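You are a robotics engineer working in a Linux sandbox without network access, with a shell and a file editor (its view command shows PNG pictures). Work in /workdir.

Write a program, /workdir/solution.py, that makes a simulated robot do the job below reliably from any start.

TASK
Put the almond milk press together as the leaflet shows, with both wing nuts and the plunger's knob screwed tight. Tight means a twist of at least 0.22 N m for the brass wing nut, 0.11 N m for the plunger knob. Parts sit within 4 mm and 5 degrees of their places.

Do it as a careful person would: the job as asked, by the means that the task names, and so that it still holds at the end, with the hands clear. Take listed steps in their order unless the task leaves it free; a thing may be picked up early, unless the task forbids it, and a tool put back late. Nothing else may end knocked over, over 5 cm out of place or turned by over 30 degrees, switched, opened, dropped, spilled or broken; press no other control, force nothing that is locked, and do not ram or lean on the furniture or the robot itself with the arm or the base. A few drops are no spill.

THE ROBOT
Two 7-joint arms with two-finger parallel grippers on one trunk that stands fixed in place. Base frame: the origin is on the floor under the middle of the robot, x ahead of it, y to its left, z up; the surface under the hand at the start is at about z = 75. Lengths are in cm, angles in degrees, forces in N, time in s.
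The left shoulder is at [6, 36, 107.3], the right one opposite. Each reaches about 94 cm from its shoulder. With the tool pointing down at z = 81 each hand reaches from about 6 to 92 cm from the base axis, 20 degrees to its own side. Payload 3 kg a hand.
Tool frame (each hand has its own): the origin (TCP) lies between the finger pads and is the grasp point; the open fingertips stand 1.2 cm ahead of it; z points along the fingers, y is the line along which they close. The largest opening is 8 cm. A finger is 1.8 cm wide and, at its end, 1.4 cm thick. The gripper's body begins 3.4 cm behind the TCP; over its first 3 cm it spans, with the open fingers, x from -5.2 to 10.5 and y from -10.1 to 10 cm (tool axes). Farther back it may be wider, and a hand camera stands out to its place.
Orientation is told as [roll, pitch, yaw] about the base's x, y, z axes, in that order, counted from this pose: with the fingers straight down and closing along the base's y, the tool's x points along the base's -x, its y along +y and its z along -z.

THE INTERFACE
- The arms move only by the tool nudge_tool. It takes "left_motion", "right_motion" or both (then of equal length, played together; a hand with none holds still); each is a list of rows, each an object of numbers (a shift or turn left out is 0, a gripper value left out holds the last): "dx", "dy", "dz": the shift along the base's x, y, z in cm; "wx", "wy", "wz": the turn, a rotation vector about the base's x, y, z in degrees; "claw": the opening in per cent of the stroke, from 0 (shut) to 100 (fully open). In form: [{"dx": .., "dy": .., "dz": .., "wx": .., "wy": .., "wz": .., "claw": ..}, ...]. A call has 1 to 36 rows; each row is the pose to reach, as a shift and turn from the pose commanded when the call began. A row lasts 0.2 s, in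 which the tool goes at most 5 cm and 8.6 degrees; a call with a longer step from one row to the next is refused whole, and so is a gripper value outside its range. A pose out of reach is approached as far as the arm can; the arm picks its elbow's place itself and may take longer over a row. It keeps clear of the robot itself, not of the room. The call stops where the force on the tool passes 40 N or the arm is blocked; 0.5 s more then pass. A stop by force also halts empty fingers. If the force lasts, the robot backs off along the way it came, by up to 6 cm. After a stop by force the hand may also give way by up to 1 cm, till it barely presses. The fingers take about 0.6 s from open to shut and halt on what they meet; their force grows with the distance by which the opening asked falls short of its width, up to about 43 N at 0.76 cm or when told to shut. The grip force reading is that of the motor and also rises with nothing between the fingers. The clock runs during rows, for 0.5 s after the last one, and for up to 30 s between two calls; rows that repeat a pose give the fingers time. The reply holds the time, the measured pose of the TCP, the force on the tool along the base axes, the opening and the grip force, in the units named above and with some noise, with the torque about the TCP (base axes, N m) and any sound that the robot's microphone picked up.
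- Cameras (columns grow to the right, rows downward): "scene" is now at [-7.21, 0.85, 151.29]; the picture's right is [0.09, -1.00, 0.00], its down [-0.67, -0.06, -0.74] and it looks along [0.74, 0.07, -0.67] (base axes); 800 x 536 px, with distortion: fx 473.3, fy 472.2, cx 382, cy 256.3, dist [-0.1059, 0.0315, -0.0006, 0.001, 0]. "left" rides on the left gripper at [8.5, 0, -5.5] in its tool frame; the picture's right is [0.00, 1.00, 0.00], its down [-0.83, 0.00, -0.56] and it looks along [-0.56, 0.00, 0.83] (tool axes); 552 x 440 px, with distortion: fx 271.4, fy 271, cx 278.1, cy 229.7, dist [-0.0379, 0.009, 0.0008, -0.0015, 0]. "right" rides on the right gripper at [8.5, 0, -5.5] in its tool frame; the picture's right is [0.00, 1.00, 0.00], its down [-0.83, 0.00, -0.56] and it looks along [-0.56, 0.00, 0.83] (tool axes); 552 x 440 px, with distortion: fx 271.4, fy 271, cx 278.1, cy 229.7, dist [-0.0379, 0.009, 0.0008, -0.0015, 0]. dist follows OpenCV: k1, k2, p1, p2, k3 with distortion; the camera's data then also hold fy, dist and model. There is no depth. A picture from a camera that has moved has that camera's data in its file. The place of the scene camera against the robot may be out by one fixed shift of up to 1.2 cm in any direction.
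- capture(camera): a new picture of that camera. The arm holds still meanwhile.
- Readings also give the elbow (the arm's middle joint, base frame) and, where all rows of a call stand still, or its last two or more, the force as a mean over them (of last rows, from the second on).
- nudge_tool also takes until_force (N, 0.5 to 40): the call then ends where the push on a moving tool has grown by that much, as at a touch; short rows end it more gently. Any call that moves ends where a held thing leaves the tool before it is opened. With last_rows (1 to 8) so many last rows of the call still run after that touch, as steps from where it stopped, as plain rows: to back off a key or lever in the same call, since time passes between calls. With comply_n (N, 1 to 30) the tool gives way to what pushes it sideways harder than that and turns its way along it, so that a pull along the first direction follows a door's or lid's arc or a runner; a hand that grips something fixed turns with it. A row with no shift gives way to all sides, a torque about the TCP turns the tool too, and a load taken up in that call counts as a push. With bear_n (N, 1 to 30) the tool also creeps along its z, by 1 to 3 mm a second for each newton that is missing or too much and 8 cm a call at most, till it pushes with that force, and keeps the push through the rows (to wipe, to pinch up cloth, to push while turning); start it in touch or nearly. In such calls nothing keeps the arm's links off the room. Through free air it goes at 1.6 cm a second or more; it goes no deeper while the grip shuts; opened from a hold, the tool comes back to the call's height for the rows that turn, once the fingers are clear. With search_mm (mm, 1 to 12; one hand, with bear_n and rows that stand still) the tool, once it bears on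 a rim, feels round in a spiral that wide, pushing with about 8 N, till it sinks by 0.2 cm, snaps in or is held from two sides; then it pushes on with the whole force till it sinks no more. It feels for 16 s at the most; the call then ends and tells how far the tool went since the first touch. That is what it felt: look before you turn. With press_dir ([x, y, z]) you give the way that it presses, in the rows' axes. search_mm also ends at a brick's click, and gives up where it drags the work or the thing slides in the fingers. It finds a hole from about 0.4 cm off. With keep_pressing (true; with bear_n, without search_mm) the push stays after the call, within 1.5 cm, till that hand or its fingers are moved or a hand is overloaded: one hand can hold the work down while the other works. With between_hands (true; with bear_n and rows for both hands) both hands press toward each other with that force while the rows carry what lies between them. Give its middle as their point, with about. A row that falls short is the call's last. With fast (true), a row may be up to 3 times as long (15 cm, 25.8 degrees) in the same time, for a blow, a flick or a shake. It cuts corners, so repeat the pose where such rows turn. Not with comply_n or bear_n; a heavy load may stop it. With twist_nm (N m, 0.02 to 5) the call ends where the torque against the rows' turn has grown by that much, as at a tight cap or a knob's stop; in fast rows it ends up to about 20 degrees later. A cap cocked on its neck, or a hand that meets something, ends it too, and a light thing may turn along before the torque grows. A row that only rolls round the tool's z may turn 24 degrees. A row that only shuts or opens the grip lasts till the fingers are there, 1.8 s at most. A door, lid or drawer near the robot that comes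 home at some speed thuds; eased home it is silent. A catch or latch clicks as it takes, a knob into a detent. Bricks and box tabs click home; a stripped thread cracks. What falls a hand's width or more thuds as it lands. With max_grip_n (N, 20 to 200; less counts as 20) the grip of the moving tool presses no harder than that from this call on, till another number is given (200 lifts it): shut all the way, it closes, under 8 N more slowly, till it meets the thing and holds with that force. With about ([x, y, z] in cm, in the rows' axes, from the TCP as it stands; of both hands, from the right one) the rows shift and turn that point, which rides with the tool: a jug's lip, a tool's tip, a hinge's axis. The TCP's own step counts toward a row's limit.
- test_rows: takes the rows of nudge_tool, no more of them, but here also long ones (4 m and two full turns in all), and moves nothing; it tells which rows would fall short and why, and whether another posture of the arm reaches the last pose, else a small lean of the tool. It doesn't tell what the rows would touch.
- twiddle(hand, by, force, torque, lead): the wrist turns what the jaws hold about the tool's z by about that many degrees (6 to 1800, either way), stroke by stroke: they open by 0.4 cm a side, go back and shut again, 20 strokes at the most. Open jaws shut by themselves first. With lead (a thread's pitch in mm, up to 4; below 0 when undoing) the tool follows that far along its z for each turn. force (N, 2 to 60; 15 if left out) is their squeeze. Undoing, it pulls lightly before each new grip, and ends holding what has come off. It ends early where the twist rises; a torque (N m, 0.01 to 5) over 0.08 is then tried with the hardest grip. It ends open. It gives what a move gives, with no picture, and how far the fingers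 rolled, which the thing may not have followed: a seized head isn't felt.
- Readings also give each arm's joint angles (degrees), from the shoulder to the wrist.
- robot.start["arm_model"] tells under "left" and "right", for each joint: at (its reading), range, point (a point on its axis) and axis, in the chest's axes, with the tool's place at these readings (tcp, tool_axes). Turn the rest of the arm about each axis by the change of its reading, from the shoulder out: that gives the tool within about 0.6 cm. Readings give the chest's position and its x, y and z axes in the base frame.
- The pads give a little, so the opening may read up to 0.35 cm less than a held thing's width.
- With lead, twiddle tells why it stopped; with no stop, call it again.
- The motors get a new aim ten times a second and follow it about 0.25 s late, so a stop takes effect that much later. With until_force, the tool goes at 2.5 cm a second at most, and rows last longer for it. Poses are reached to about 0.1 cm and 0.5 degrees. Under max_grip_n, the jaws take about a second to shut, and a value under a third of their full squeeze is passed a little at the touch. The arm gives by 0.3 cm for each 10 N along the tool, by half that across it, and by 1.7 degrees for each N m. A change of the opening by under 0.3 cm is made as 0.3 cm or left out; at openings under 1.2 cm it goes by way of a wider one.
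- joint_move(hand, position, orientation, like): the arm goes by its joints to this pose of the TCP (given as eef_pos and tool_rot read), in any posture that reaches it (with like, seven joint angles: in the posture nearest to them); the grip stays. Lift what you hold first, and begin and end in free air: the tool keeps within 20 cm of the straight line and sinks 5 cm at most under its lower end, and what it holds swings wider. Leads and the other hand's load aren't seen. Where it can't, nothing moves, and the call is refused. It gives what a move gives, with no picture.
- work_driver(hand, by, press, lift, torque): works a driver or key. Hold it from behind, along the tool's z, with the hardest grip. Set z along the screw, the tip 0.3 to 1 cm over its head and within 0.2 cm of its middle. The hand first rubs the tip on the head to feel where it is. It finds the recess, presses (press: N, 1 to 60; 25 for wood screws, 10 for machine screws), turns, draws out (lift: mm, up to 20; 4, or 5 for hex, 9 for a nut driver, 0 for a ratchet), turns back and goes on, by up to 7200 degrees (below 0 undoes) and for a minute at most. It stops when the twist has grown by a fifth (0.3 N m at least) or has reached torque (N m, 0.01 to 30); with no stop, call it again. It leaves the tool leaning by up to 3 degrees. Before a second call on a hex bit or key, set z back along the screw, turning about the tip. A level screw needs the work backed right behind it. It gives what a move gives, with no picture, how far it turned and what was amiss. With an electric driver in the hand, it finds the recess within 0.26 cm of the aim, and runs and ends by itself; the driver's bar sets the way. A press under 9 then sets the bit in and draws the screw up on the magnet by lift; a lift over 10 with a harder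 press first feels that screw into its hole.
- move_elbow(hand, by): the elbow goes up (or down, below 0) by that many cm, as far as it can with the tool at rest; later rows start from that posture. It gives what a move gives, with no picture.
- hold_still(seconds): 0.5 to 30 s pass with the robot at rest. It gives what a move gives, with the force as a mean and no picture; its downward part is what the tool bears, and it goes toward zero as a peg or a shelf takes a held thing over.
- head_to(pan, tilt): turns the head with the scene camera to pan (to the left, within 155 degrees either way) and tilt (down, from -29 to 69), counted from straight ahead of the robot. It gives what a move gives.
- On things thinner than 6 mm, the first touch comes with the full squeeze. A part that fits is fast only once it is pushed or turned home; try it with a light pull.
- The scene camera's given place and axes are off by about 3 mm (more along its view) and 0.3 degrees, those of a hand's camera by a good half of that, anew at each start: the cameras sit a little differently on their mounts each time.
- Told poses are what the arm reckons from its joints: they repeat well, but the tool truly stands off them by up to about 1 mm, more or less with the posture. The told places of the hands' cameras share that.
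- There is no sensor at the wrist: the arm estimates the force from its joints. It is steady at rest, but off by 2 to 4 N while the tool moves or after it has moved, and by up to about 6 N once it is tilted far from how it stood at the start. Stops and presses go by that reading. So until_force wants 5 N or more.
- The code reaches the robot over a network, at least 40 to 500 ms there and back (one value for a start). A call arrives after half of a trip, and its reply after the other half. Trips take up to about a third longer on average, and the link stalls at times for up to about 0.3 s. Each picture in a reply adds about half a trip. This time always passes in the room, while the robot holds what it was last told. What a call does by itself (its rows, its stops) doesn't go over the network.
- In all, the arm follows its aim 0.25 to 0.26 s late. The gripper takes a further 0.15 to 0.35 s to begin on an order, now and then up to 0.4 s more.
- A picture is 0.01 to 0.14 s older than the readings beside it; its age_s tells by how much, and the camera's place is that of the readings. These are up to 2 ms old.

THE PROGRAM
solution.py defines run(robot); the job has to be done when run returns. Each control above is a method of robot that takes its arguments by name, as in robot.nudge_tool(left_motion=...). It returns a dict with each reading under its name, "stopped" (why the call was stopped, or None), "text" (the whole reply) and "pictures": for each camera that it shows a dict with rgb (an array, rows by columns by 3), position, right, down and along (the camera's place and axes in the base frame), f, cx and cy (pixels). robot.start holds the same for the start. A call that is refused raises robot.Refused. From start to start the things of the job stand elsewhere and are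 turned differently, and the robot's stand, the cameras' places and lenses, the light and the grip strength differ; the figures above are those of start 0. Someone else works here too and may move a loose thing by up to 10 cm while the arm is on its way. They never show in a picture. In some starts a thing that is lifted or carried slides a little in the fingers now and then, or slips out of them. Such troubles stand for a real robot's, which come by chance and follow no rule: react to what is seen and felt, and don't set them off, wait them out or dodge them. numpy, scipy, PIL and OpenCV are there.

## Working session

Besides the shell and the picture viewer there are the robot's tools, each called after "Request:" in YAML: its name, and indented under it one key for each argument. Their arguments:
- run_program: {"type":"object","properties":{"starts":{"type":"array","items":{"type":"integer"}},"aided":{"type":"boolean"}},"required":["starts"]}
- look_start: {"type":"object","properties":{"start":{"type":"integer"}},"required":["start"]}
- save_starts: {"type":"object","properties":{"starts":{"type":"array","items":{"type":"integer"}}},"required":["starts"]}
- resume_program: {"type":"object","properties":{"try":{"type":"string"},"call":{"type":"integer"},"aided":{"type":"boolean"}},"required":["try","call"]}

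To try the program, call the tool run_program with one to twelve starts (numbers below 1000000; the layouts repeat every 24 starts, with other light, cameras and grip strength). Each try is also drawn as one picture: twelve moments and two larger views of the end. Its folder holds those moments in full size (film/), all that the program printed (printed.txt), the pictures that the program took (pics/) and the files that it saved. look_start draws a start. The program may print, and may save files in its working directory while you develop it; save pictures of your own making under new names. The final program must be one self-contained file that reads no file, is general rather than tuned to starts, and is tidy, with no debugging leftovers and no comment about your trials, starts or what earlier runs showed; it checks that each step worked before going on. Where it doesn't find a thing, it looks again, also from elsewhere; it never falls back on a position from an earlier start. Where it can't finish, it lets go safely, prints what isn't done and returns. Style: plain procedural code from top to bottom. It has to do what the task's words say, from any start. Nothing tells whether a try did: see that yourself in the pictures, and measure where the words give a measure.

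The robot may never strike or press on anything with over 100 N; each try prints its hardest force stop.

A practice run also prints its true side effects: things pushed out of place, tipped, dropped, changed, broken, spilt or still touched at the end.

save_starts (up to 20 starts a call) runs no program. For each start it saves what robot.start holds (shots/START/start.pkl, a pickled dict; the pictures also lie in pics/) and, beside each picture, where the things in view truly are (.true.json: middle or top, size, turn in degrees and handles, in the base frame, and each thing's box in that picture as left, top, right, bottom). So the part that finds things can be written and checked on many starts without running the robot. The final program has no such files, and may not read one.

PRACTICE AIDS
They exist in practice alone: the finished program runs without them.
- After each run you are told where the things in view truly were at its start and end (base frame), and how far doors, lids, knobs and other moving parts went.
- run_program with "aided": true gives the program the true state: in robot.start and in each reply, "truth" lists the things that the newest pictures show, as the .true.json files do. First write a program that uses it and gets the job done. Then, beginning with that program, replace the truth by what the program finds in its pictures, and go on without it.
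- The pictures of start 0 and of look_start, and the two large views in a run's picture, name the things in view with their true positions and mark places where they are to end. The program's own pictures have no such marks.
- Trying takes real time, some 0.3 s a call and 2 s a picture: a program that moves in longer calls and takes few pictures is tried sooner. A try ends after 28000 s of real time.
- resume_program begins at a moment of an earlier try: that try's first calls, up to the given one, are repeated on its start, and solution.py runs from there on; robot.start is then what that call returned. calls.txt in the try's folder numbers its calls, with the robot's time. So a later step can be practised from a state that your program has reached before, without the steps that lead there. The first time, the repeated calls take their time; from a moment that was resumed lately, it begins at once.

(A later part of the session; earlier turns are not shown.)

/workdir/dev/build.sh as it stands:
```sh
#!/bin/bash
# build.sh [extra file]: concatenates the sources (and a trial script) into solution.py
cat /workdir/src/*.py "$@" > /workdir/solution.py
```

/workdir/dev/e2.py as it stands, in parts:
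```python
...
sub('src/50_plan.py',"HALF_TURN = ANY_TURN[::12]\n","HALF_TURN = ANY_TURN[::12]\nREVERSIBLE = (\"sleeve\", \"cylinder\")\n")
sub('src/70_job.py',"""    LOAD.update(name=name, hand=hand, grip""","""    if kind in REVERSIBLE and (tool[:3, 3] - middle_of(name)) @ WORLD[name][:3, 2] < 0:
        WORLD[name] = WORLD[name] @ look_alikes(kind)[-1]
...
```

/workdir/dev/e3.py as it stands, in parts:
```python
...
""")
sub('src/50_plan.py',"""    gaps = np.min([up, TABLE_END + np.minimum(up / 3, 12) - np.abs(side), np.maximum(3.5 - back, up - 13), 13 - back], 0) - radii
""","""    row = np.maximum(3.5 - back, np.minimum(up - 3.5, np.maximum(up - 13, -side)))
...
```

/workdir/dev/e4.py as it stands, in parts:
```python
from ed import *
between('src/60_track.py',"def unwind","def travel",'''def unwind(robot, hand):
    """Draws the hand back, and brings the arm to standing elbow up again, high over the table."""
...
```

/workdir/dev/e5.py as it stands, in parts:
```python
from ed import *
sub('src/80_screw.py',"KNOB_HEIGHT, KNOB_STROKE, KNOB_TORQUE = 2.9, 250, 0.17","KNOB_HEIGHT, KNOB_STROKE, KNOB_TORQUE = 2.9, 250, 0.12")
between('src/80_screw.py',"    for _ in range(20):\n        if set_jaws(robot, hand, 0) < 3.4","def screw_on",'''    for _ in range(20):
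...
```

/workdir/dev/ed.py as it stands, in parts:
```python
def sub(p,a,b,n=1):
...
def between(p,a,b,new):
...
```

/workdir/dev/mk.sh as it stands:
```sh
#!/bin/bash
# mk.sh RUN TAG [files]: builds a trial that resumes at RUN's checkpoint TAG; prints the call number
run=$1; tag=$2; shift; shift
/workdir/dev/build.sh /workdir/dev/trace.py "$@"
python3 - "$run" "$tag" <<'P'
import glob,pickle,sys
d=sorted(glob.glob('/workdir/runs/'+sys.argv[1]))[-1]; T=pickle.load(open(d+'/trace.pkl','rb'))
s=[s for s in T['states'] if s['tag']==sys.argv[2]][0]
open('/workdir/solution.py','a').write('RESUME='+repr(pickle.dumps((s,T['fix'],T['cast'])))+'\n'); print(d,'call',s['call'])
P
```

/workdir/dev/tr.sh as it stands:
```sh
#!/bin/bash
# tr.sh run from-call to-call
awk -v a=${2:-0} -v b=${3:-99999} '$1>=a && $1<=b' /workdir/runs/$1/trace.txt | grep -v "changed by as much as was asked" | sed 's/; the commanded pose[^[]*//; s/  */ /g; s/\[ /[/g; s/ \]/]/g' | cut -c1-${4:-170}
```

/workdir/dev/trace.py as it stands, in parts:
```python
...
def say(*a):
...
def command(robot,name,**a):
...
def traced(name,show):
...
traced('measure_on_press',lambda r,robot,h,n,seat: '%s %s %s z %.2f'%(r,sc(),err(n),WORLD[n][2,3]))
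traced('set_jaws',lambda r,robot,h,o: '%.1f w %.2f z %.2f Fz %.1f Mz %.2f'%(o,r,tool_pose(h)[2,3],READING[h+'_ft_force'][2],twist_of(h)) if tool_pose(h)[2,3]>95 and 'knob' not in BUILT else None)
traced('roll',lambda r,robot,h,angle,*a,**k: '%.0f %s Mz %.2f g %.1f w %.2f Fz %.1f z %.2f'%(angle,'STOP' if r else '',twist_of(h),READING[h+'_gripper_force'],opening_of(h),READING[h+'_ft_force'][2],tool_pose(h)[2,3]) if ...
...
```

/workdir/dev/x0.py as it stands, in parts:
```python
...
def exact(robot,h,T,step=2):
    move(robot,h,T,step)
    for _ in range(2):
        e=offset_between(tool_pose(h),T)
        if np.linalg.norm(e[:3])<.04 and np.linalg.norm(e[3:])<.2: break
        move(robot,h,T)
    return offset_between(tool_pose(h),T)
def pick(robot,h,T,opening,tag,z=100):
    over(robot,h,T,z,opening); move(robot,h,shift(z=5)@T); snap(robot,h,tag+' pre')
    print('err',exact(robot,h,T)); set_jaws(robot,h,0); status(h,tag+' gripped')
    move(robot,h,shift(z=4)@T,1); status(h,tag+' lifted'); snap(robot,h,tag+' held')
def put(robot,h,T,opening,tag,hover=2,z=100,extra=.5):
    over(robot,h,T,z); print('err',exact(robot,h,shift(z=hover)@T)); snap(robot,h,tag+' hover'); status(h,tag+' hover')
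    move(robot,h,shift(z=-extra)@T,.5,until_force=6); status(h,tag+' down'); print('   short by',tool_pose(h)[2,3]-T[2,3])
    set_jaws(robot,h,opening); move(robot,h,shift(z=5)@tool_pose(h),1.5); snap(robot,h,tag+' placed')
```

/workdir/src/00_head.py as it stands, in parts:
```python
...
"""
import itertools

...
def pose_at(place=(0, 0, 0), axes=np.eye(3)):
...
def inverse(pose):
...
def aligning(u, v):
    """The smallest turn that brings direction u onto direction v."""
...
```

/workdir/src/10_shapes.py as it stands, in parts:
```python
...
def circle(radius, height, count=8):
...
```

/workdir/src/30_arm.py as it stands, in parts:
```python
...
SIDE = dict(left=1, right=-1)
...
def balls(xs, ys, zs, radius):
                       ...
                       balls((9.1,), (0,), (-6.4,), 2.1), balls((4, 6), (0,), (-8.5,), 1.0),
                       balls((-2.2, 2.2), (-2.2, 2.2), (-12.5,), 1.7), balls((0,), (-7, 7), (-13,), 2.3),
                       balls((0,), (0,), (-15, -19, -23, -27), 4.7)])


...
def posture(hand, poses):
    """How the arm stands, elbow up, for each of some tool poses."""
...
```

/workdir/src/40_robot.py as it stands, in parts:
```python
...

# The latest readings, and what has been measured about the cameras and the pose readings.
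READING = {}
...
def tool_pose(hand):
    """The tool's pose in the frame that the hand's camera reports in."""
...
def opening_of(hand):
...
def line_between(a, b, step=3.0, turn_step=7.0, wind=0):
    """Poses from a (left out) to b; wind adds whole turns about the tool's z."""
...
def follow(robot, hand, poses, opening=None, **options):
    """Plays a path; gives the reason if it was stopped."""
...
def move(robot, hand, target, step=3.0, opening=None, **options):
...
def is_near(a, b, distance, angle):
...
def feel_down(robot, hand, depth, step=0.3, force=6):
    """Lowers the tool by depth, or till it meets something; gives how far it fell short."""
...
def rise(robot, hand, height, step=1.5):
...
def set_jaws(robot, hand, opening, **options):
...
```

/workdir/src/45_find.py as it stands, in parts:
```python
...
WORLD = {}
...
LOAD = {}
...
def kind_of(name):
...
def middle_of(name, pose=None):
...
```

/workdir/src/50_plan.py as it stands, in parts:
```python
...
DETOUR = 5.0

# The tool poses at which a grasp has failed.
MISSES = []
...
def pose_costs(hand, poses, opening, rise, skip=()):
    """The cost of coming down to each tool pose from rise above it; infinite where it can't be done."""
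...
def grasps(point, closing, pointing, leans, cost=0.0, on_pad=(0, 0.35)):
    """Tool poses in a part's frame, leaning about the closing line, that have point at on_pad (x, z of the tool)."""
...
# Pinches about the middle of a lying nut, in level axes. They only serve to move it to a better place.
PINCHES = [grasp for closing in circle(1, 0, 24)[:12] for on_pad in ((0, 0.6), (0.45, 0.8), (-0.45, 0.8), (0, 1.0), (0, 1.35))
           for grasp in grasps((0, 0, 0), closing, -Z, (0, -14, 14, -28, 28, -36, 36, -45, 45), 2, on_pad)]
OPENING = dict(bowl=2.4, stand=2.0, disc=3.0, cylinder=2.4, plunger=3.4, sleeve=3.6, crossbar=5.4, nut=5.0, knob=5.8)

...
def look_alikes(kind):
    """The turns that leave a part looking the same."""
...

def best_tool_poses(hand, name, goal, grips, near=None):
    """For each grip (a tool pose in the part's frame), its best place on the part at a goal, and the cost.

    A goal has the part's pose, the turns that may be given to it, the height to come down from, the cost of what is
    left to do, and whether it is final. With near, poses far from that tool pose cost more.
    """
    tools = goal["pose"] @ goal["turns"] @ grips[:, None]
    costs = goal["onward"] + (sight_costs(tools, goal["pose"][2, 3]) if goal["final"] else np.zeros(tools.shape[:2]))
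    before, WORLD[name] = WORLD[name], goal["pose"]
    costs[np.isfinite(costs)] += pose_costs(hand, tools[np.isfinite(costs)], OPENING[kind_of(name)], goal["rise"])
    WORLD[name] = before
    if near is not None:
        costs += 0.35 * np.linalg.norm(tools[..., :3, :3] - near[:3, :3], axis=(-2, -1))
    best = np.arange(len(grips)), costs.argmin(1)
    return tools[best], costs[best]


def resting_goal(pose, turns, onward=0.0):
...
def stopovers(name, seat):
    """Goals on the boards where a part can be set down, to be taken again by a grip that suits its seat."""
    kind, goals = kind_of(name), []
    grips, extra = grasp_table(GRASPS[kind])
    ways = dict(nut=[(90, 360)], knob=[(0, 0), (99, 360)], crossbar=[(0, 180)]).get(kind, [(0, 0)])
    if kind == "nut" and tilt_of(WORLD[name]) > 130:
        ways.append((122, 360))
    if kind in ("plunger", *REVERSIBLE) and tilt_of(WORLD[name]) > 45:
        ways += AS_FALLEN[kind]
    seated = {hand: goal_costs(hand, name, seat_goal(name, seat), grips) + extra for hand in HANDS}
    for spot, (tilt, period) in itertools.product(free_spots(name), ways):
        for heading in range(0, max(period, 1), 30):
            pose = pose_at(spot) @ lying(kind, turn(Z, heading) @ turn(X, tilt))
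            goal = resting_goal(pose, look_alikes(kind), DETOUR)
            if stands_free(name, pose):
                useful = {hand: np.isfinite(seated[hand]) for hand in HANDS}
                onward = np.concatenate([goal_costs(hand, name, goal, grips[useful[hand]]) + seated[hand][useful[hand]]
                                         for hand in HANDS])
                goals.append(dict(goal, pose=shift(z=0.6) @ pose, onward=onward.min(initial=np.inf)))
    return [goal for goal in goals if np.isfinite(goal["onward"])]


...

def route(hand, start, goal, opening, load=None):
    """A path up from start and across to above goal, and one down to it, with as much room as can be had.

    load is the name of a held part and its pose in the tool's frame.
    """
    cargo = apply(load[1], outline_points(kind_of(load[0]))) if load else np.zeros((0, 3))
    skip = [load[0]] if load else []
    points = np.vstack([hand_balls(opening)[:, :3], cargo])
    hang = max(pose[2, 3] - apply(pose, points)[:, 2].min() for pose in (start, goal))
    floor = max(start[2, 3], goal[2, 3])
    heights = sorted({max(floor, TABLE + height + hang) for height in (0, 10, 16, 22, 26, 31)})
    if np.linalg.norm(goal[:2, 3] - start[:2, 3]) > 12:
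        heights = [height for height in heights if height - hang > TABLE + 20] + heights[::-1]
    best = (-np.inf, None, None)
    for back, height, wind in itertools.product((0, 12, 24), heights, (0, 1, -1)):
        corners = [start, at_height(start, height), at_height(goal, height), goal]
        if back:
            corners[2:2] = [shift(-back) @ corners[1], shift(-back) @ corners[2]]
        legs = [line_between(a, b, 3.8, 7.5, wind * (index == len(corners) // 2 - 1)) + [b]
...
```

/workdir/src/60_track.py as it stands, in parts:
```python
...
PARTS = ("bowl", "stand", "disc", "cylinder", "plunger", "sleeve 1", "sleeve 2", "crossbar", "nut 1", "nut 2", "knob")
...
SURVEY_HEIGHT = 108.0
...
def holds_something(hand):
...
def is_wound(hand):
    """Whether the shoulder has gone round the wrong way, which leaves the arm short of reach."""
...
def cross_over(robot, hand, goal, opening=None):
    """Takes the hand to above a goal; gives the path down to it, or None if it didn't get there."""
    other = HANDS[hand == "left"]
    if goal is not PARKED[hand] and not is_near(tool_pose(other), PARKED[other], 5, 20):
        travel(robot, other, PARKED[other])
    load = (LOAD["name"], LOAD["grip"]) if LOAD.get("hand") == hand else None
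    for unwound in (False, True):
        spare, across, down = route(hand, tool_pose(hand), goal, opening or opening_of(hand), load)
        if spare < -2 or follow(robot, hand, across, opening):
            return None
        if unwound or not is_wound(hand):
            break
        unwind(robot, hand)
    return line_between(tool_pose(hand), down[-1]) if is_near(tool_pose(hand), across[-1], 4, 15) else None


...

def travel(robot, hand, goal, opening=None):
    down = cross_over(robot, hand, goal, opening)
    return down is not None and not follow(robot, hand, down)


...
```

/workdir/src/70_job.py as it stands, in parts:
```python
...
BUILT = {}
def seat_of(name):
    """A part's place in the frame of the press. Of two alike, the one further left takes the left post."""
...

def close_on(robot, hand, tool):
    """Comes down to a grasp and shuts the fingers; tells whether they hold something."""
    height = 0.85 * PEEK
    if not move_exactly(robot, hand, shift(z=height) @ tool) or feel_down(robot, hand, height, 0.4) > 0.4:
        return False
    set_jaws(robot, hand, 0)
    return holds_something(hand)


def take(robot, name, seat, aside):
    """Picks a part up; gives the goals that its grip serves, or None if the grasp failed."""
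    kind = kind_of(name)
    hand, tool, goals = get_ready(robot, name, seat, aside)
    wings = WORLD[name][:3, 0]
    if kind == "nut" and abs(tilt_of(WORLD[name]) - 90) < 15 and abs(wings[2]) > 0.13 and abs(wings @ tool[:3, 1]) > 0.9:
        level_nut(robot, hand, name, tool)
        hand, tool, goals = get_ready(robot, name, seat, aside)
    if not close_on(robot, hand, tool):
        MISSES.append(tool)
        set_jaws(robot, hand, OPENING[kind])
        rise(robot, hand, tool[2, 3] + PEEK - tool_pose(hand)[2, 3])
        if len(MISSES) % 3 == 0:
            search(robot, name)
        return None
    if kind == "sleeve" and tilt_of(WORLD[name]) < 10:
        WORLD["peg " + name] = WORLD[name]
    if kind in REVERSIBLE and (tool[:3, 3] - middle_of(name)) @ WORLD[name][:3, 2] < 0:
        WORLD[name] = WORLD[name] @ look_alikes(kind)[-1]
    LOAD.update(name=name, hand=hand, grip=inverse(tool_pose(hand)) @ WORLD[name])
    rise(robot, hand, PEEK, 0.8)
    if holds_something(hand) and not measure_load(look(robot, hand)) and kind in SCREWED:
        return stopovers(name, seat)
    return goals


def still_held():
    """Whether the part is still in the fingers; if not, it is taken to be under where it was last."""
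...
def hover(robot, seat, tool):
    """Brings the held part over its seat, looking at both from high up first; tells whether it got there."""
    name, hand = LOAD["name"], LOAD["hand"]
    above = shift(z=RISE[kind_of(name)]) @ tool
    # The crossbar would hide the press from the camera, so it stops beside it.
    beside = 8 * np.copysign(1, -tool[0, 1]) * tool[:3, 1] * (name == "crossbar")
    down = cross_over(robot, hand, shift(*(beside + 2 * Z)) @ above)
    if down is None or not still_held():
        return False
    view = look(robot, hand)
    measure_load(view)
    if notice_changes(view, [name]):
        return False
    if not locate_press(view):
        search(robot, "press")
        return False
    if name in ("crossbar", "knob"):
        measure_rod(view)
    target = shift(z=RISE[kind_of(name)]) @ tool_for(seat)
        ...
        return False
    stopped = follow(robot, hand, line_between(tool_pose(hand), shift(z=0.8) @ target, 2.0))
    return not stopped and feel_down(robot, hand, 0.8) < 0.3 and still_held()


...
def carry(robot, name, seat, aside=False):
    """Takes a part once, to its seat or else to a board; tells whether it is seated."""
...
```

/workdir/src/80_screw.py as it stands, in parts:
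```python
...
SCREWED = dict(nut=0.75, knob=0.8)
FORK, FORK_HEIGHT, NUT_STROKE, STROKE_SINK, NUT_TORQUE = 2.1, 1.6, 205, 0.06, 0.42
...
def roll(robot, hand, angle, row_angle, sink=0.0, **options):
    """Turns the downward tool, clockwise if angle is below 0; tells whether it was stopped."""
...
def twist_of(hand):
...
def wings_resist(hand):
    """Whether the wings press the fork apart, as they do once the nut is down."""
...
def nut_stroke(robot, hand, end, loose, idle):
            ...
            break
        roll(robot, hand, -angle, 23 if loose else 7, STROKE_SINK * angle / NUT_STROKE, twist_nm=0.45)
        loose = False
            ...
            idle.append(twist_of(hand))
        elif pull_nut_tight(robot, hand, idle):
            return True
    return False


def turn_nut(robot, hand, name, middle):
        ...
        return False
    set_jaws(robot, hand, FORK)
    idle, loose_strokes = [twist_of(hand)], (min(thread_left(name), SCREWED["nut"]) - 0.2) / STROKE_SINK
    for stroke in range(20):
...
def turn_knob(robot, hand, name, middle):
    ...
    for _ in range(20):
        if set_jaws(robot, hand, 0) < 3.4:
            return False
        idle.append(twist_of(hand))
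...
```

View /workdir/start0/pics/000_scene.png

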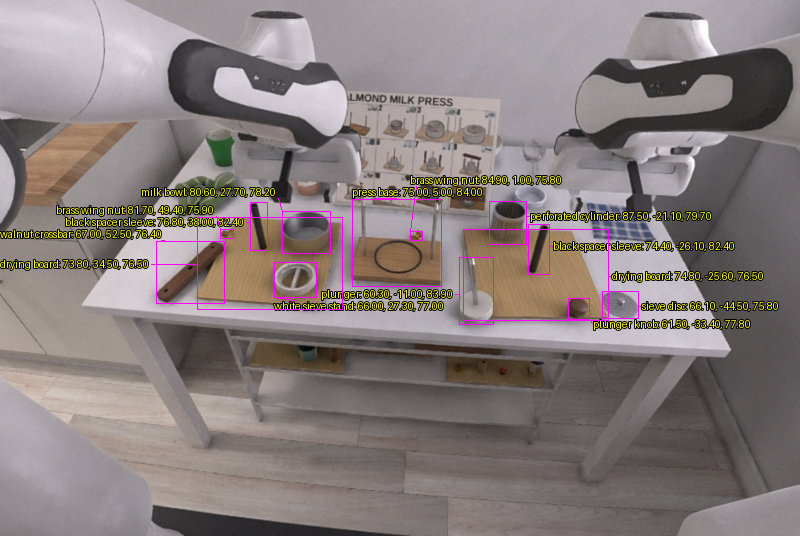

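```bash
cd /workdir; cat > dev/e1.py <<'E'
exec(open('/workdir/dev/ed.py').read())
sub('src/30_arm.py',"""balls((0,), (-7, 7), (-13,), 2.3),
""","""balls((0,), (-7, 7), (-13,), 2.3),
                       balls((-1.3, 1.3), (-4.8,), (-12.6,), 2.2),
""")
# the part itself is no obstacle once it is held
sub('src/50_plan.py',"""def best_tool_poses(hand, name, goal, grips, near=None):""","""def best_tool_poses(hand, name, goal, grips, near=None):""")
sub('src/50_plan.py',"""    costs[np.isfinite(costs)] += pose_costs(hand, tools[np.isfinite(costs)], OPENING[kind_of(name)], goal["rise"])
""","""    skip = [name] if goal["final"] or LOAD else []
    costs[np.isfinite(costs)] += pose_costs(hand, tools[np.isfinite(costs)], OPENING[kind_of(name)], goal["rise"], skip)
""")
sub('src/50_plan.py',"""PINCHES = [grasp for closing in circle(1, 0, 24)[:12] for on_pad in ((0, 0.6), (0.45, 0.8), (-0.45, 0.8), (0, 1.0), (0, 1.35))
           for grasp in grasps((0, 0, 0), closing, -Z, (0, -14, 14, -28, 28, -36, 36, -45, 45), 2, on_pad)]""",
"""PINCHES = [grasp for closing in circle(1, 0, 24)[:12]
           for cost, on_pad in ((2, (0, 0.6)), (2, (0.45, 0.8)), (2, (-0.45, 0.8)), (2.3, (0, 1.0)), (4, (0, 1.35)))
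           for grasp in grasps((0, 0, 0), closing, -Z, (0, -14, 14, -28, 28, -36, 36, -45, 45), cost, on_pad)]""")
sub('src/50_plan.py',"goal = resting_goal(pose, look_alikes(kind), DETOUR)","goal = resting_goal(pose, look_alikes(kind), DETOUR + 0.04 * np.linalg.norm(spot - middle_of(name)))")
sub('src/50_plan.py',"def route(hand, start, goal, opening, load=None):","def route(hand, start, goal, opening, load=None, low=False):")
sub('src/50_plan.py',"""    load is the name of a held part and its pose in the tool's frame.
""","""    load is the name of a held part and its pose in the tool's frame. A long way leads over everything, unless low.
""")
sub('src/50_plan.py',"for height in (0, 10, 16, 22, 26, 31)})","for height in (0, 6, 10, 16, 22, 26, 31)})")
sub('src/50_plan.py',"> 12:\n        heights","> 12 and not low:\n        heights")
between('src/60_track.py','    for unwound in (False, True):','def travel','''    for _ in range(2):
        if is_wound(hand):
            unwind(robot, hand)
        spare, across, down = route(hand, tool_pose(hand), goal, opening or opening_of(hand), load, LOAD.get("shaky", False))
        if spare < -2 or follow(robot, hand, across, opening):
            return None
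        if not is_wound(hand):
            break
    return line_between(tool_pose(hand), down[-1]) if is_near(tool_pose(hand), across[-1], 4, 15) else None


def unwind(robot, hand):
    """Draws the hand back, and brings the arm to standing elbow up again, high over the table."""
    rise(robot, hand, max(SURVEY_HEIGHT - tool_pose(hand)[2, 3], 0), 3.0)
    axes = (aligning(tool_pose(hand)[:3, 2], -Z) @ tool_pose(hand))[:3, :3]
    if move(robot, hand, pose_at((45, 36 * SIDE[hand], 117), axes)) or tool_pose(hand)[2, 3] < SURVEY_HEIGHT:
        return
    for ahead in ((68, 36 * SIDE[hand], 117), (60, 36 * SIDE[hand], 122), (52, 42 * SIDE[hand], 117)):
        arm = posture(hand, pose_at(ahead, axes)[None])
        with contextlib.suppress(robot.Refused):
            command(robot, "joint_move", hand=hand, position=ahead, orientation=READING[hand + "_tool_rot"],
                    like=[0, 15, 0, 90, 0, float(arm["bend"][0]), float(arm["roll"][0])])
            return


''')
sub('src/60_track.py',"position=ahead,","position=list(ahead),")
sub('src/00_head.py',"import itertools","import contextlib\nimport itertools")
sub('src/70_job.py','''def close_on(robot, hand, tool):''','''def close_on(robot, hand, tool, squeeze):''')
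sub('src/70_job.py','''    set_jaws(robot, hand, 0)
    return holds_something(hand)''','''    set_jaws(robot, hand, 0, max_grip_n=squeeze)
    return holds_something(hand)''')
sub('src/70_job.py','''    if not close_on(robot, hand, tool):''','''    # A nut that isn't taken by both wings could shoot out of a hard grip, so it is held lightly and carried low.
    pinched = kind == "nut" and abs(WORLD[name][:3, 0] @ tool[:3, 1]) < 0.95
    if not close_on(robot, hand, tool, LIGHT_GRIP if pinched else FULL_GRIP):''')
sub('src/70_job.py',"grip=inverse(tool_pose(hand)) @ WORLD[name])","grip=inverse(tool_pose(hand)) @ WORLD[name], shaky=pinched)")
sub('src/70_job.py',"""and kind in SCREWED:
        return stopovers""","""and kind in SCREWED:
        LOAD["shaky"] = True
        return stopovers""")
sub('src/40_robot.py',"# The latest readings,","LIGHT_GRIP, FULL_GRIP = 20, 200\n\n# The latest readings,")
sub('src/80_screw.py',"if set_jaws(robot, hand, 0) < 3.4:","if set_jaws(robot, hand, 0, max_grip_n=FULL_GRIP) < 3.4:")
sub('src/80_screw.py',"""    set_jaws(robot, hand, FORK)
    idle""","""    set_jaws(robot, hand, FORK, max_grip_n=FULL_GRIP)
    idle""")
sub('src/70_job.py',"""    return not stopped and feel_down(robot, hand, 0.8) < 0.3 and still_held()
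""","""    blocked = stopped or feel_down(robot, hand, 0.8) > 0.3
    if still_held() and blocked:
        MISSES.append(tool)
    return still_held() and not blocked
""")
sub('src/50_plan.py',"# The tool poses at which a grasp has failed.","# The tool poses that could not be reached, or at which a grasp has failed.")
between('src/80_screw.py','        roll(robot, hand, -angle, 23 if loose','        elif pull_nut','''        stopped = roll(robot, hand, -angle, 23 if loose else 7, STROKE_SINK * angle / NUT_STROKE, twist_nm=0.45)
        loose = False
        if not stopped and not wings_resist(hand):
            idle.append(twist_of(hand))
''')
sub('dev/trace.py',"traced('set_jaws',lambda r,robot,h,o:","traced('set_jaws',lambda r,robot,h,o,**k:")
E
python3 dev/e1.py; grep -n "max_grip" src/*.py | head; dev/mk.sh 029_start29 "nut 1"; dev/mk.sh 029_start31 "nut 2"
```

```text
src/70_job.py:86:    set_jaws(robot, hand, 0, max_grip_n=squeeze)
src/80_screw.py:102:    set_jaws(robot, hand, FORK, max_grip_n=FULL_GRIP)
src/80_screw.py:123:        if set_jaws(robot, hand, 0, max_grip_n=FULL_GRIP) < 3.4:
/workdir/runs/029_start29 call 218
/workdir/runs/029_start31 call 366
```

```bash
cd /workdir; cat > dev/one.py <<'E'
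def trial(robot):
    name=[n for n in PARTS if n not in BUILT][0]; seat=seat_of(name)
    for _ in range(8):
        if carry(robot,name,seat): break
    say('trial over')
E
dev/mk.sh 029_start31 "nut 2" dev/one.py
```

```text
/workdir/runs/029_start31 call 366
```

Request:
resume_program:
  try: "029_start31"
  call: 366
  aided: true

```text
start 31: the program ran to its end; ended at 752 s after 49 calls; force stops 0; side effects: none; picture: runs/030_start31/film.png
truly, at the start (base frame, cm): press base middle [75.0, -15.0, 84.0], turned -90.0 degrees; milk bowl middle [85.6, 2.4, 78.2], turned 91.0 degrees; white sieve stand middle [66.0, 7.3, 77.0], turned 0.0 degrees; sieve disc middle [61.1, -12.1, 75.8], turned -125.0 degrees; perforated cylinder middle [88.1, -37.8, 79.7], turned 165.0 degrees; plunger middle [62.5, -46.6, 84.4], turned -104.0 degrees; walnut crossbar middle [67.4, 33.0, 75.8], turned 0.0 degrees; black spacer sleeve middle [76.8, 18.0, 82.4], turned -90.0 degrees; black spacer sleeve middle [73.3, -45.0, 82.4], turned -90.0 degrees; plunger knob middle [70.9, -38.1, 77.8], turned 102.0 degrees; brass wing nut middle [61.9, 27.8, 76.8], turned -154.0 degrees; brass wing nut middle [91.1, -46.4, 75.8], turned 48.0 degrees; drying board middle [73.8, -44.5, 76.5], turned -90.0 degrees; drying board middle [73.8, 14.5, 76.5], turned -90.0 degrees
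truly, at the end (base frame, cm): press base middle [75.0, -15.0, 84.0], turned -90.0 degrees; milk bowl middle [74.9, -15.0, 79.4], turned 94.0 degrees; white sieve stand middle [75.0, -15.0, 78.6], turned 120.0 degrees; sieve disc middle [75.0, -14.9, 79.6], turned 9.0 degrees; perforated cylinder middle [74.9, -15.0, 82.7], turned -165.0 degrees; plunger middle [75.0, -15.0, 87.4], turned -85.0 degrees; walnut crossbar middle [75.0, -15.0, 90.8], turned -90.0 degrees; black spacer sleeve middle [74.9, -7.2, 83.6], turned -27.0 degrees; black spacer sleeve middle [74.9, -22.8, 83.6], turned -161.0 degrees; plunger knob middle [70.9, -38.1, 77.8], turned 102.0 degrees; brass wing nut middle [75.0, -7.2, 92.6], turned -27.0 degrees; brass wing nut middle [74.9, -22.8, 93.4], turned -180.0 degrees; drying board middle [73.8, -44.5, 76.5], turned -90.0 degrees; press leaflet middle [104.9, -15.9, 88.3], turned -90.0 degrees; drying board middle [74.1, 14.4, 76.5], turned -91.0 degrees; small dish middle [103.5, -49.5, 76.3], turned -90.0 degrees
```

```bash
cd /workdir; dev/tr.sh 030_start31 0 999 170 | grep -v " find "; dev/mk.sh 029_start29 "nut 1" dev/one.py
```

```text
 366 653.9 best_pick nut 2 cost inf - goals 1
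 366 653.9 best_pick nut 2 cost 15.0 right [91. -46.7 76.7] slant 28 span 70 swing -8 bend 25 roll -166 goals 46
 370 669.6 locate True s0.67 nut 2@[91.2 -46.5 75.8] t91 e[0.11 -0.08 0.03] T90
 370 669.6 best_pick nut 2 cost inf - goals 1
 370 669.6 best_pick nut 2 cost 14.2 right [91.2 -46.7 76.8] slant 28 span 70 swing -6 bend 26 roll -170 goals 46
 377 682.8 measure_load True s0.75 w3.53 nut 2@[91.2 -46.5 79.8] t90 e[0.09 -0.08 -0.02] T90 grip [-0.42 -0.16 0.75 0.76 0.5 0.41]
 377 682.8 best_goal final False right [65.8 -44.7 79.1] slant 27 span 53 swing -45 bend 41 roll -57
 381 692.6 ! right {'until_force': 6} stopped in row 7 (right hand): the held thing left the tool[] F [-0.7, -1.8, 3.2] z 79.32
 383 695.4 set_aside -> None
 383 695.4 best_pick nut 2 cost 2.9 right [65.5 -45.3 79.] slant 18 span 51 swing 38 bend 28 roll -103 goals 1
 385 699.6 locate True s0.69 nut 2@[66. -44.7 76.7] t90 e[0.09 0.03 -0.09] T90
 385 699.6 best_pick nut 2 cost 2.5 right [65.5 -45.3 77.3] slant 18 span 51 swing 37 bend 23 roll -95 goals 1
 387 704.5 locate True s0.70 nut 2@[66. -44.7 76.7] t90 e[0.12 0.04 -0.08] T90
 387 704.5 best_pick nut 2 cost 2.4 right [65.6 -45.3 77.3] slant 18 span 51 swing 37 bend 23 roll -94 goals 1
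 392 715.4 feel_down of 2.10 short 0.26 F[2.6, 1.3, 2.5] stop
 393 716.6 level_nut -> None
 393 716.6 best_pick nut 2 cost 3.0 right [65.6 -45.3 77.3] slant 18 span 51 swing 37 bend 23 roll -94 goals 1
 395 719.0 locate True s0.63 nut 2@[65.9 -44.6 76.7] t90 e[0.19 -0. -0.09] T90
 395 719.0 best_pick nut 2 cost 2.5 right [65.4 -45.2 77.3] slant 18 span 51 swing 37 bend 23 roll -94 goals 1
 402 730.8 measure_load True s0.66 w3.60 nut 2@[65.7 -44.7 80.6] t90 e[0.05 -0.09 0.02] T90 grip [-0.43 0.01 0.81 0.95 -0.02 -0.32]
 402 730.8 best_goal final True right [75. -23.5 94.] slant 72 span 63 swing 72 bend 83 roll 52
 405 738.5 measure_load True s0.68 w3.60 nut 2@[75.1 -22.8 99.4] t6 e[0.09 -0.1 0.07] T6 grip [-0.48 0.01 0.89 0.91 -0.01 -0.41]
 405 738.5 locate_press True s0.57 press@[75. -15. 84.1] t0 e[0.02 -0.01 0.06] T0 yaw 90.0
 408 742.6 measure_load True s0.70 w3.60 nut 2@[75. -22.8 94.6] t1 e[0.14 -0.09 0.1] T0 grip [-0.49 0.01 0.9 0.91 0. -0.42]
 408 742.6 locate_press True s0.59 press@[75. -15. 84.1] t0 e[-0.01 -0.03 0.06] T0 yaw 89.6
 412 748.4 feel_down of 1.60 short 0.43 F[-0.1, 2.1, 1.3] stop
 412 748.4 insert -> True
 415 751.1 locate_press True s0.60 press@[75. -15. 84.1] t0 e[-0.03 -0.05 0.06] T0 yaw 89.8
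 415 751.1 check_seated True s0.60 nut 2@[75. -22.8 93.4] t1 e[0.1 -0.02 -0.01] T0 off [0.03 -0.04 0.]
 415 751.1 trial over
/workdir/runs/029_start29 call 218
```

Request:
resume_program:
  try: "029_start29"
  call: 218
  aided: true

```text
start 29: the program ran to its end; ended at 448 s after 29 calls; force stops 0; side effects: none; picture: runs/031_start29/film.png
truly, at the start (base frame, cm): press base middle [63.4, -5.6, 84.0], turned -94.0 degrees; milk bowl middle [75.4, 12.9, 78.2], turned -95.0 degrees; white sieve stand middle [60.7, 11.8, 77.0], turned 95.0 degrees; sieve disc middle [72.2, -49.7, 76.6], turned -35.0 degrees; perforated cylinder middle [78.0, -18.1, 79.2], turned 74.0 degrees; plunger middle [78.2, -34.9, 84.4], turned 112.0 degrees; walnut crossbar middle [71.5, 40.1, 76.5], turned -172.0 degrees; black spacer sleeve middle [66.8, 28.0, 82.4], turned -90.0 degrees; black spacer sleeve middle [63.3, -35.0, 82.4], turned -90.0 degrees; plunger knob middle [52.3, -45.4, 77.8], turned -78.0 degrees; brass wing nut middle [48.5, 13.6, 76.2], turned 31.0 degrees; brass wing nut middle [59.4, -41.8, 76.8], turned -147.0 degrees; drying board middle [63.8, 24.5, 76.5], turned -90.0 degrees; drying board middle [63.8, -34.5, 76.5], turned -90.0 degrees
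truly, at the end (base frame, cm): press base middle [63.4, -5.7, 84.0], turned -95.0 degrees; milk bowl middle [63.4, -5.7, 79.4], turned -102.0 degrees; white sieve stand middle [63.4, -5.6, 78.6], turned 116.0 degrees; perforated cylinder middle [63.5, -5.6, 82.7], turned 85.0 degrees; plunger middle [63.5, -5.7, 87.4], turned -116.0 degrees; walnut crossbar middle [63.4, -5.7, 90.8], turned 85.0 degrees; black spacer sleeve middle [64.0, 2.1, 83.6], turned -92.0 degrees; black spacer sleeve middle [62.8, -13.4, 83.6], turned 55.0 degrees; plunger knob middle [52.3, -45.4, 77.8], turned -78.0 degrees; brass wing nut middle [48.5, 13.6, 76.2], turned 31.0 degrees; brass wing nut middle [62.7, -13.4, 93.4], turned -155.0 degrees; drying board middle [63.8, -34.5, 76.5], turned -90.0 degrees; press leaflet middle [94.6, -4.9, 88.3], turned -91.0 degrees; drying board middle [63.8, 24.5, 76.5], turned -90.0 degrees
```

```bash
cd /workdir; dev/build.sh dev/trace.py
```

```text
(no output)
```

Request:
run_program:
  starts: [32,33,42,43,44,45,46,47]
  aided: true

```text
start 32: the program ran to its end; ended at 570 s after 283 calls; force stops 0; side effects: press nut1 on the floor; picture: runs/032_start32/film.png
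truly, at the start (base frame, cm): press base middle [75.0, 5.0, 84.0], turned -90.0 degrees; milk bowl middle [86.7, 23.2, 78.2], turned -173.0 degrees; white sieve stand middle [66.0, 27.3, 77.0], turned 0.0 degrees; sieve disc middle [63.4, -11.8, 76.8], turned 51.0 degrees; perforated cylinder middle [81.4, -14.9, 79.7], turned 11.0 degrees; plunger middle [64.8, -28.9, 84.4], turned -43.0 degrees; walnut crossbar middle [73.8, 45.5, 76.8], turned 0.0 degrees; black spacer sleeve middle [76.8, 38.0, 82.4], turned -90.0 degrees; black spacer sleeve middle [73.3, -25.0, 82.4], turned -90.0 degrees; plunger knob middle [65.7, -44.7, 76.8], turned 28.0 degrees; brass wing nut middle [83.0, 37.5, 76.8], turned -145.0 degrees; brass wing nut middle [90.6, -11.5, 75.8], turned 36.0 degrees; drying board middle [73.8, 34.5, 76.5], turned -90.0 degrees; drying board middle [73.8, -24.5, 76.5], turned -90.0 degrees
truly, at the end (base frame, cm): press base middle [75.0, 5.0, 84.0], turned -90.0 degrees; milk bowl middle [74.9, 4.9, 79.4], turned -150.0 degrees; white sieve stand middle [75.0, 4.9, 78.6], turned 45.0 degrees; perforated cylinder middle [74.9, 4.9, 82.7], turned -22.0 degrees; plunger middle [74.9, 4.9, 87.4], turned -71.0 degrees; walnut crossbar middle [75.0, 5.0, 90.8], turned -90.0 degrees; black spacer sleeve middle [75.1, 12.8, 83.6], turned 168.0 degrees; black spacer sleeve middle [75.0, -2.9, 83.6], turned -26.0 degrees; plunger knob middle [65.7, -44.7, 76.8], turned 28.0 degrees; brass wing nut middle [83.0, 37.5, 76.8], turned -145.0 degrees; brass wing nut middle [71.9, -4.2, 0.8], turned 166.0 degrees
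Stopped: the nut 1 is lost. Not done: nut 1, nut 2, knob.

start 33: the program ran to its end; ended at 1130 s after 643 calls; force stops 0; side effects: none; picture: runs/032_start33/film.png
truly, at the start (base frame, cm): press base middle [68.4, 5.3, 84.0], turned -89.0 degrees; milk bowl middle [75.6, 27.7, 78.2], turned -90.0 degrees; white sieve stand middle [55.8, 23.2, 77.0], turned 147.0 degrees; sieve disc middle [55.9, -24.0, 76.8], turned 61.0 degrees; perforated cylinder middle [76.5, -14.3, 79.7], turned -101.0 degrees; plunger middle [81.7, -29.3, 84.4], turned 18.0 degrees; walnut crossbar middle [67.5, 53.6, 75.8], turned -5.0 degrees; black spacer sleeve middle [71.8, 38.0, 82.4], turned -90.0 degrees; black spacer sleeve middle [68.5, -24.5, 82.4], turned -89.0 degrees; plunger knob middle [70.5, -40.3, 76.8], turned -97.0 degrees; brass wing nut middle [79.8, 43.6, 76.8], turned 134.0 degrees; brass wing nut middle [68.8, -35.3, 76.8], turned 151.0 degrees; drying board middle [69.0, -24.0, 76.5], turned -89.0 degrees; drying board middle [68.8, 34.5, 76.5], turned -90.0 degrees
truly, at the end (base frame, cm): press base middle [68.3, 5.5, 84.0], turned -89.0 degrees; milk bowl middle [68.3, 5.5, 79.4], turned -112.0 degrees; white sieve stand middle [68.4, 5.5, 78.6], turned 133.0 degrees; perforated cylinder middle [68.3, 5.5, 82.7], turned -33.0 degrees; plunger middle [68.4, 5.6, 87.4], turned -153.0 degrees; walnut crossbar middle [68.3, 5.5, 90.8], turned -89.0 degrees; black spacer sleeve middle [68.1, 13.3, 83.6], turned -57.0 degrees; black spacer sleeve middle [68.5, -2.3, 83.6], turned 57.0 degrees; plunger knob middle [68.4, 5.6, 96.4], turned 123.0 degrees; brass wing nut middle [68.2, 13.3, 92.6], turned 141.0 degrees;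 brass wing nut middle [68.5, -2.3, 92.6], turned 174.0 degrees
The press is put together.

start 42: the program ran to its end; ended at 1528 s after 746 calls; force stops 0; side effects: press knob on the floor; picture: runs/032_start42/film.png
truly, at the start (base frame, cm): press base middle [78.7, 1.6, 84.0], turned -90.0 degrees; milk bowl middle [85.6, 22.7, 78.2], turned -90.0 degrees; white sieve stand middle [67.7, 18.1, 77.0], turned 1.0 degrees; sieve disc middle [76.0, -15.9, 76.8], turned -89.0 degrees; perforated cylinder middle [88.4, -19.0, 79.7], turned 78.0 degrees; plunger middle [87.9, -42.4, 84.4], turned 179.0 degrees; walnut crossbar middle [78.8, 40.5, 76.8], turned 0.0 degrees; black spacer sleeve middle [81.8, 33.0, 82.4], turned -90.0 degrees; black spacer sleeve middle [79.3, -30.5, 82.4], turned -94.0 degrees; plunger knob middle [61.6, -27.3, 77.0], turned 75.0 degrees; brass wing nut middle [77.4, 46.1, 75.8], turned -94.0 degrees; brass wing nut middle [64.1, -8.6, 75.8], turned 49.0 degrees; drying board middle [78.8, 29.5, 76.5], turned -90.0 degrees
truly, at the end (base frame, cm): press base middle [74.5, 1.7, 84.0], turned -89.0 degrees; milk bowl middle [74.4, 1.8, 79.4], turned -104.0 degrees; white sieve stand middle [74.5, 1.9, 78.6], turned -134.0 degrees; perforated cylinder middle [74.4, 1.9, 82.7], turned 131.0 degrees; plunger middle [74.4, 1.8, 87.4], turned 13.0 degrees; walnut crossbar middle [74.5, 1.8, 90.8], turned -88.0 degrees; black spacer sleeve middle [74.3, 9.6, 83.6], turned -161.0 degrees; black spacer sleeve middle [74.6, -6.0, 83.6], turned -124.0 degrees; plunger knob middle [47.6, -26.3, 2.0], turned 79.0 degrees; brass wing nut middle [74.3, 9.5, 92.6], turned -24.0 degrees; brass wing nut middle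 [74.7, -6.1, 92.6], turned 156.0 degrees
Stopped: the knob is lost. Not done: knob.

start 43: the program ran to its end; ended at 1511 s after 769 calls; force stops 0; side effects: none; picture: runs/032_start43/film.png
truly, at the start (base frame, cm): press base middle [65.0, -10.0, 84.0], turned -90.0 degrees; milk bowl middle [76.3, 15.3, 78.2], turned -167.0 degrees; white sieve stand middle [61.6, 6.4, 77.0], turned 88.0 degrees; sieve disc middle [49.8, -6.5, 75.8], turned -20.0 degrees; perforated cylinder middle [51.1, -22.2, 79.2], turned -93.0 degrees; plunger middle [72.4, -43.5, 84.4], turned -179.0 degrees; walnut crossbar middle [58.8, 38.8, 75.8], turned -14.0 degrees; black spacer sleeve middle [66.8, 23.0, 82.4], turned -90.0 degrees; black spacer sleeve middle [63.8, -40.4, 82.4], turned -89.0 degrees; plunger knob middle [80.1, -41.6, 76.8], turned -166.0 degrees; brass wing nut middle [53.2, 4.1, 75.8], turned 79.0 degrees; brass wing nut middle [67.5, -36.7, 76.8], turned -170.0 degrees; drying board middle [64.3, -39.9, 76.5], turned -89.0 degrees; drying board middle [63.8, 19.5, 76.5], turned -90.0 degrees; lid middle [93.5, 17.5, 84.9], turned -75.0 degrees; carob jar middle [93.5, 17.5, 80.1], turned -75.0 degrees
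truly, at the end (base frame, cm): press base middle [64.8, -10.0, 84.0], turned -88.0 degrees; milk bowl middle [64.8, -10.1, 79.4], turned 137.0 degrees; white sieve stand middle [64.9, -10.0, 78.6], turned 44.0 degrees; perforated cylinder middle [64.9, -10.0, 82.7], turned -135.0 degrees; plunger middle [64.9, -10.0, 87.4], turned 113.0 degrees; walnut crossbar middle [64.8, -10.1, 90.8], turned -88.0 degrees; black spacer sleeve middle [64.5, -2.3, 83.6], turned 144.0 degrees; black spacer sleeve middle [65.0, -17.8, 83.6], turned 64.0 degrees; plunger knob middle [64.9, -10.0, 96.4], turned -92.0 degrees; brass wing nut middle [64.5, -2.2, 92.6], turned 9.0 degrees; brass wing nut middle [65.0, -17.8, 92.6], turned -5.0 degrees; drying board middle [64.3, -39.9, 76.5], turned -89.0 degrees
The press is put together.

start 44: the program ran to its end; ended at 1060 s after 579 calls; force stops 0; side effects: press knob on the floor; picture: runs/032_start44/film.png
truly, at the start (base frame, cm): press base middle [70.0, -5.0, 84.0], turned -90.0 degrees; milk bowl middle [81.1, 24.2, 78.2], turned 93.0 degrees; white sieve stand middle [55.5, 0.0, 76.0], turned -39.0 degrees; sieve disc middle [68.5, -54.5, 75.8], turned 23.0 degrees; perforated cylinder middle [82.3, -32.2, 79.7], turned -178.0 degrees; plunger middle [57.1, -36.5, 84.4], turned 149.0 degrees; walnut crossbar middle [71.7, 44.6, 75.8], turned -14.0 degrees; black spacer sleeve middle [71.8, 28.0, 82.4], turned -90.0 degrees; black spacer sleeve middle [70.0, -35.7, 82.4], turned -90.0 degrees; plunger knob middle [63.2, -24.0, 77.8], turned 3.0 degrees; brass wing nut middle [67.5, 7.7, 75.8], turned -146.0 degrees; brass wing nut middle [81.8, -17.8, 75.8], turned -39.0 degrees;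 drying board middle [70.5, -35.2, 76.5], turned -90.0 degrees; drying board middle [68.8, 24.5, 76.5], turned -90.0 degrees
truly, at the end (base frame, cm): press base middle [70.1, -4.9, 84.0], turned -90.0 degrees; milk bowl middle [70.2, -4.9, 79.4], turned 33.0 degrees; white sieve stand middle [70.3, -4.9, 78.6], turned 120.0 degrees; perforated cylinder middle [70.4, -5.0, 82.7], turned -167.0 degrees; plunger middle [70.3, -4.9, 87.4], turned -90.0 degrees; walnut crossbar middle [70.2, -5.0, 90.8], turned -90.0 degrees; black spacer sleeve middle [70.1, 2.8, 83.6], turned 110.0 degrees; black spacer sleeve middle [70.1, -12.7, 83.6], turned 175.0 degrees; brass wing nut middle [70.2, 2.9, 92.6], turned -36.0 degrees; brass wing nut middle [70.1, -12.7, 92.6], turned 109.0 degrees
Stopped: the knob is lost. Not done: knob.

start 45: the program ran to its end; ended at 1204 s after 630 calls; force stops 0; side effects: none; picture: runs/032_start45/film.png
truly, at the start (base frame, cm): press base middle [75.0, -10.0, 84.0], turned -90.0 degrees; milk bowl middle [81.0, 8.5, 78.2], turned -173.0 degrees; white sieve stand middle [60.6, 7.3, 77.0], turned 116.0 degrees; sieve disc middle [84.5, -30.5, 76.8], turned 126.0 degrees; perforated cylinder middle [88.5, -17.0, 78.7], turned -170.0 degrees; plunger middle [80.4, -50.1, 84.4], turned 46.0 degrees; walnut crossbar middle [73.8, 30.5, 76.8], turned 0.0 degrees; black spacer sleeve middle [76.8, 23.0, 82.4], turned -90.0 degrees; black spacer sleeve middle [73.3, -40.0, 82.4], turned -90.0 degrees; plunger knob middle [74.9, -58.4, 76.8], turned -178.0 degrees; brass wing nut middle [70.0, 37.0, 75.8], turned -98.0 degrees; brass wing nut middle [70.0, -28.8, 76.8], turned -69.0 degrees; drying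 board middle [73.8, 19.5, 76.5], turned -90.0 degrees; drying board middle [73.8, -39.5, 76.5], turned -90.0 degrees
truly, at the end (base frame, cm): press base middle [74.7, -10.2, 84.0], turned -91.0 degrees; milk bowl middle [74.6, -10.2, 79.4], turned 159.0 degrees; white sieve stand middle [74.7, -10.3, 78.6], turned -52.0 degrees; perforated cylinder middle [74.7, -10.3, 82.7], turned -163.0 degrees; plunger middle [74.7, -10.4, 87.4], turned 27.0 degrees; walnut crossbar middle [74.7, -10.3, 90.8], turned -90.0 degrees; black spacer sleeve middle [74.8, -2.4, 83.6], turned -163.0 degrees; black spacer sleeve middle [74.6, -17.9, 83.6], turned -148.0 degrees; plunger knob middle [74.7, -10.4, 96.4], turned -154.0 degrees; brass wing nut middle [74.8, -2.4, 92.6], turned -39.0 degrees; brass wing nut middle [74.6, -18.0, 92.6], turned 99.0 degrees
The press is put together.

start 46: the program ran to its end; ended at 1126 s after 582 calls; force stops 0; side effects: none; picture: runs/032_start46/film.png
truly, at the start (base frame, cm): press base middle [70.3, -5.4, 84.0], turned -95.0 degrees; milk bowl middle [79.8, 13.7, 78.2], turned 176.0 degrees; white sieve stand middle [61.0, 17.3, 77.0], turned 0.0 degrees; sieve disc middle [65.5, -27.1, 76.8], turned 112.0 degrees; perforated cylinder middle [82.2, -24.5, 79.7], turned -12.0 degrees; plunger middle [73.9, -47.0, 84.4], turned -81.0 degrees; walnut crossbar middle [70.8, 42.4, 75.8], turned 175.0 degrees; black spacer sleeve middle [71.8, 28.0, 82.4], turned -90.0 degrees; black spacer sleeve middle [68.2, -35.4, 82.4], turned -89.0 degrees; plunger knob middle [62.6, -50.8, 76.8], turned -35.0 degrees; brass wing nut middle [67.0, 7.5, 75.8], turned 0.0 degrees; brass wing nut middle [52.7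, -6.8, 75.8], turned -91.0 degrees; drying board middle [68.8, 24.5, 76.5], turned -90.0 degrees; drying board middle [68.7, -34.9, 76.5], turned -89.0 degrees
truly, at the end (base frame, cm): press base middle [70.2, -5.5, 84.0], turned -97.0 degrees; milk bowl middle [70.3, -5.4, 79.4], turned -159.0 degrees; white sieve stand middle [70.3, -5.4, 78.6], turned -145.0 degrees; perforated cylinder middle [70.3, -5.5, 82.7], turned 49.0 degrees; plunger middle [70.4, -5.5, 87.4], turned -113.0 degrees; walnut crossbar middle [70.3, -5.5, 90.8], turned 83.0 degrees; black spacer sleeve middle [71.2, 2.2, 83.6], turned 155.0 degrees; black spacer sleeve middle [69.4, -13.2, 83.6], turned 53.0 degrees; plunger knob middle [70.4, -5.5, 96.4], turned 108.0 degrees; brass wing nut middle [71.1, 2.3, 92.6], turned 134.0 degrees; brass wing nut middle [69.4, -13.2, 92.6], turned 180.0 degrees
The press is put together.

start 47: the program ran to its end; ended at 1268 s after 650 calls; force stops 0; side effects: none; picture: runs/032_start47/film.png
truly, at the start (base frame, cm): press base middle [70.0, -10.0, 84.0], turned -90.0 degrees; milk bowl middle [75.6, 12.7, 78.2], turned -90.0 degrees; white sieve stand middle [56.6, -15.3, 76.0], turned -1.0 degrees; sieve disc middle [66.7, -29.7, 76.8], turned -122.0 degrees; perforated cylinder middle [82.9, -11.5, 78.7], turned -74.0 degrees; plunger middle [57.4, -58.1, 83.4], turned -80.0 degrees; walnut crossbar middle [76.9, 35.9, 76.4], turned 166.0 degrees; black spacer sleeve middle [71.8, 23.0, 82.4], turned -90.0 degrees; black spacer sleeve middle [68.6, -39.8, 82.4], turned -89.0 degrees; plunger knob middle [76.2, -34.4, 77.8], turned 27.0 degrees; brass wing nut middle [55.9, -1.5, 75.8], turned -153.0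 degrees; brass wing nut middle [66.5, -56.2, 75.8], turned -146.0 degrees; drying board middle [68.8, 19.5, 76.5], turned -90.0 degrees; drying board middle [69.1, -39.3, 76.5], turned -89.0 degrees
truly, at the end (base frame, cm): 
Stopped: found no way to take the knob. Not done: knob.
```

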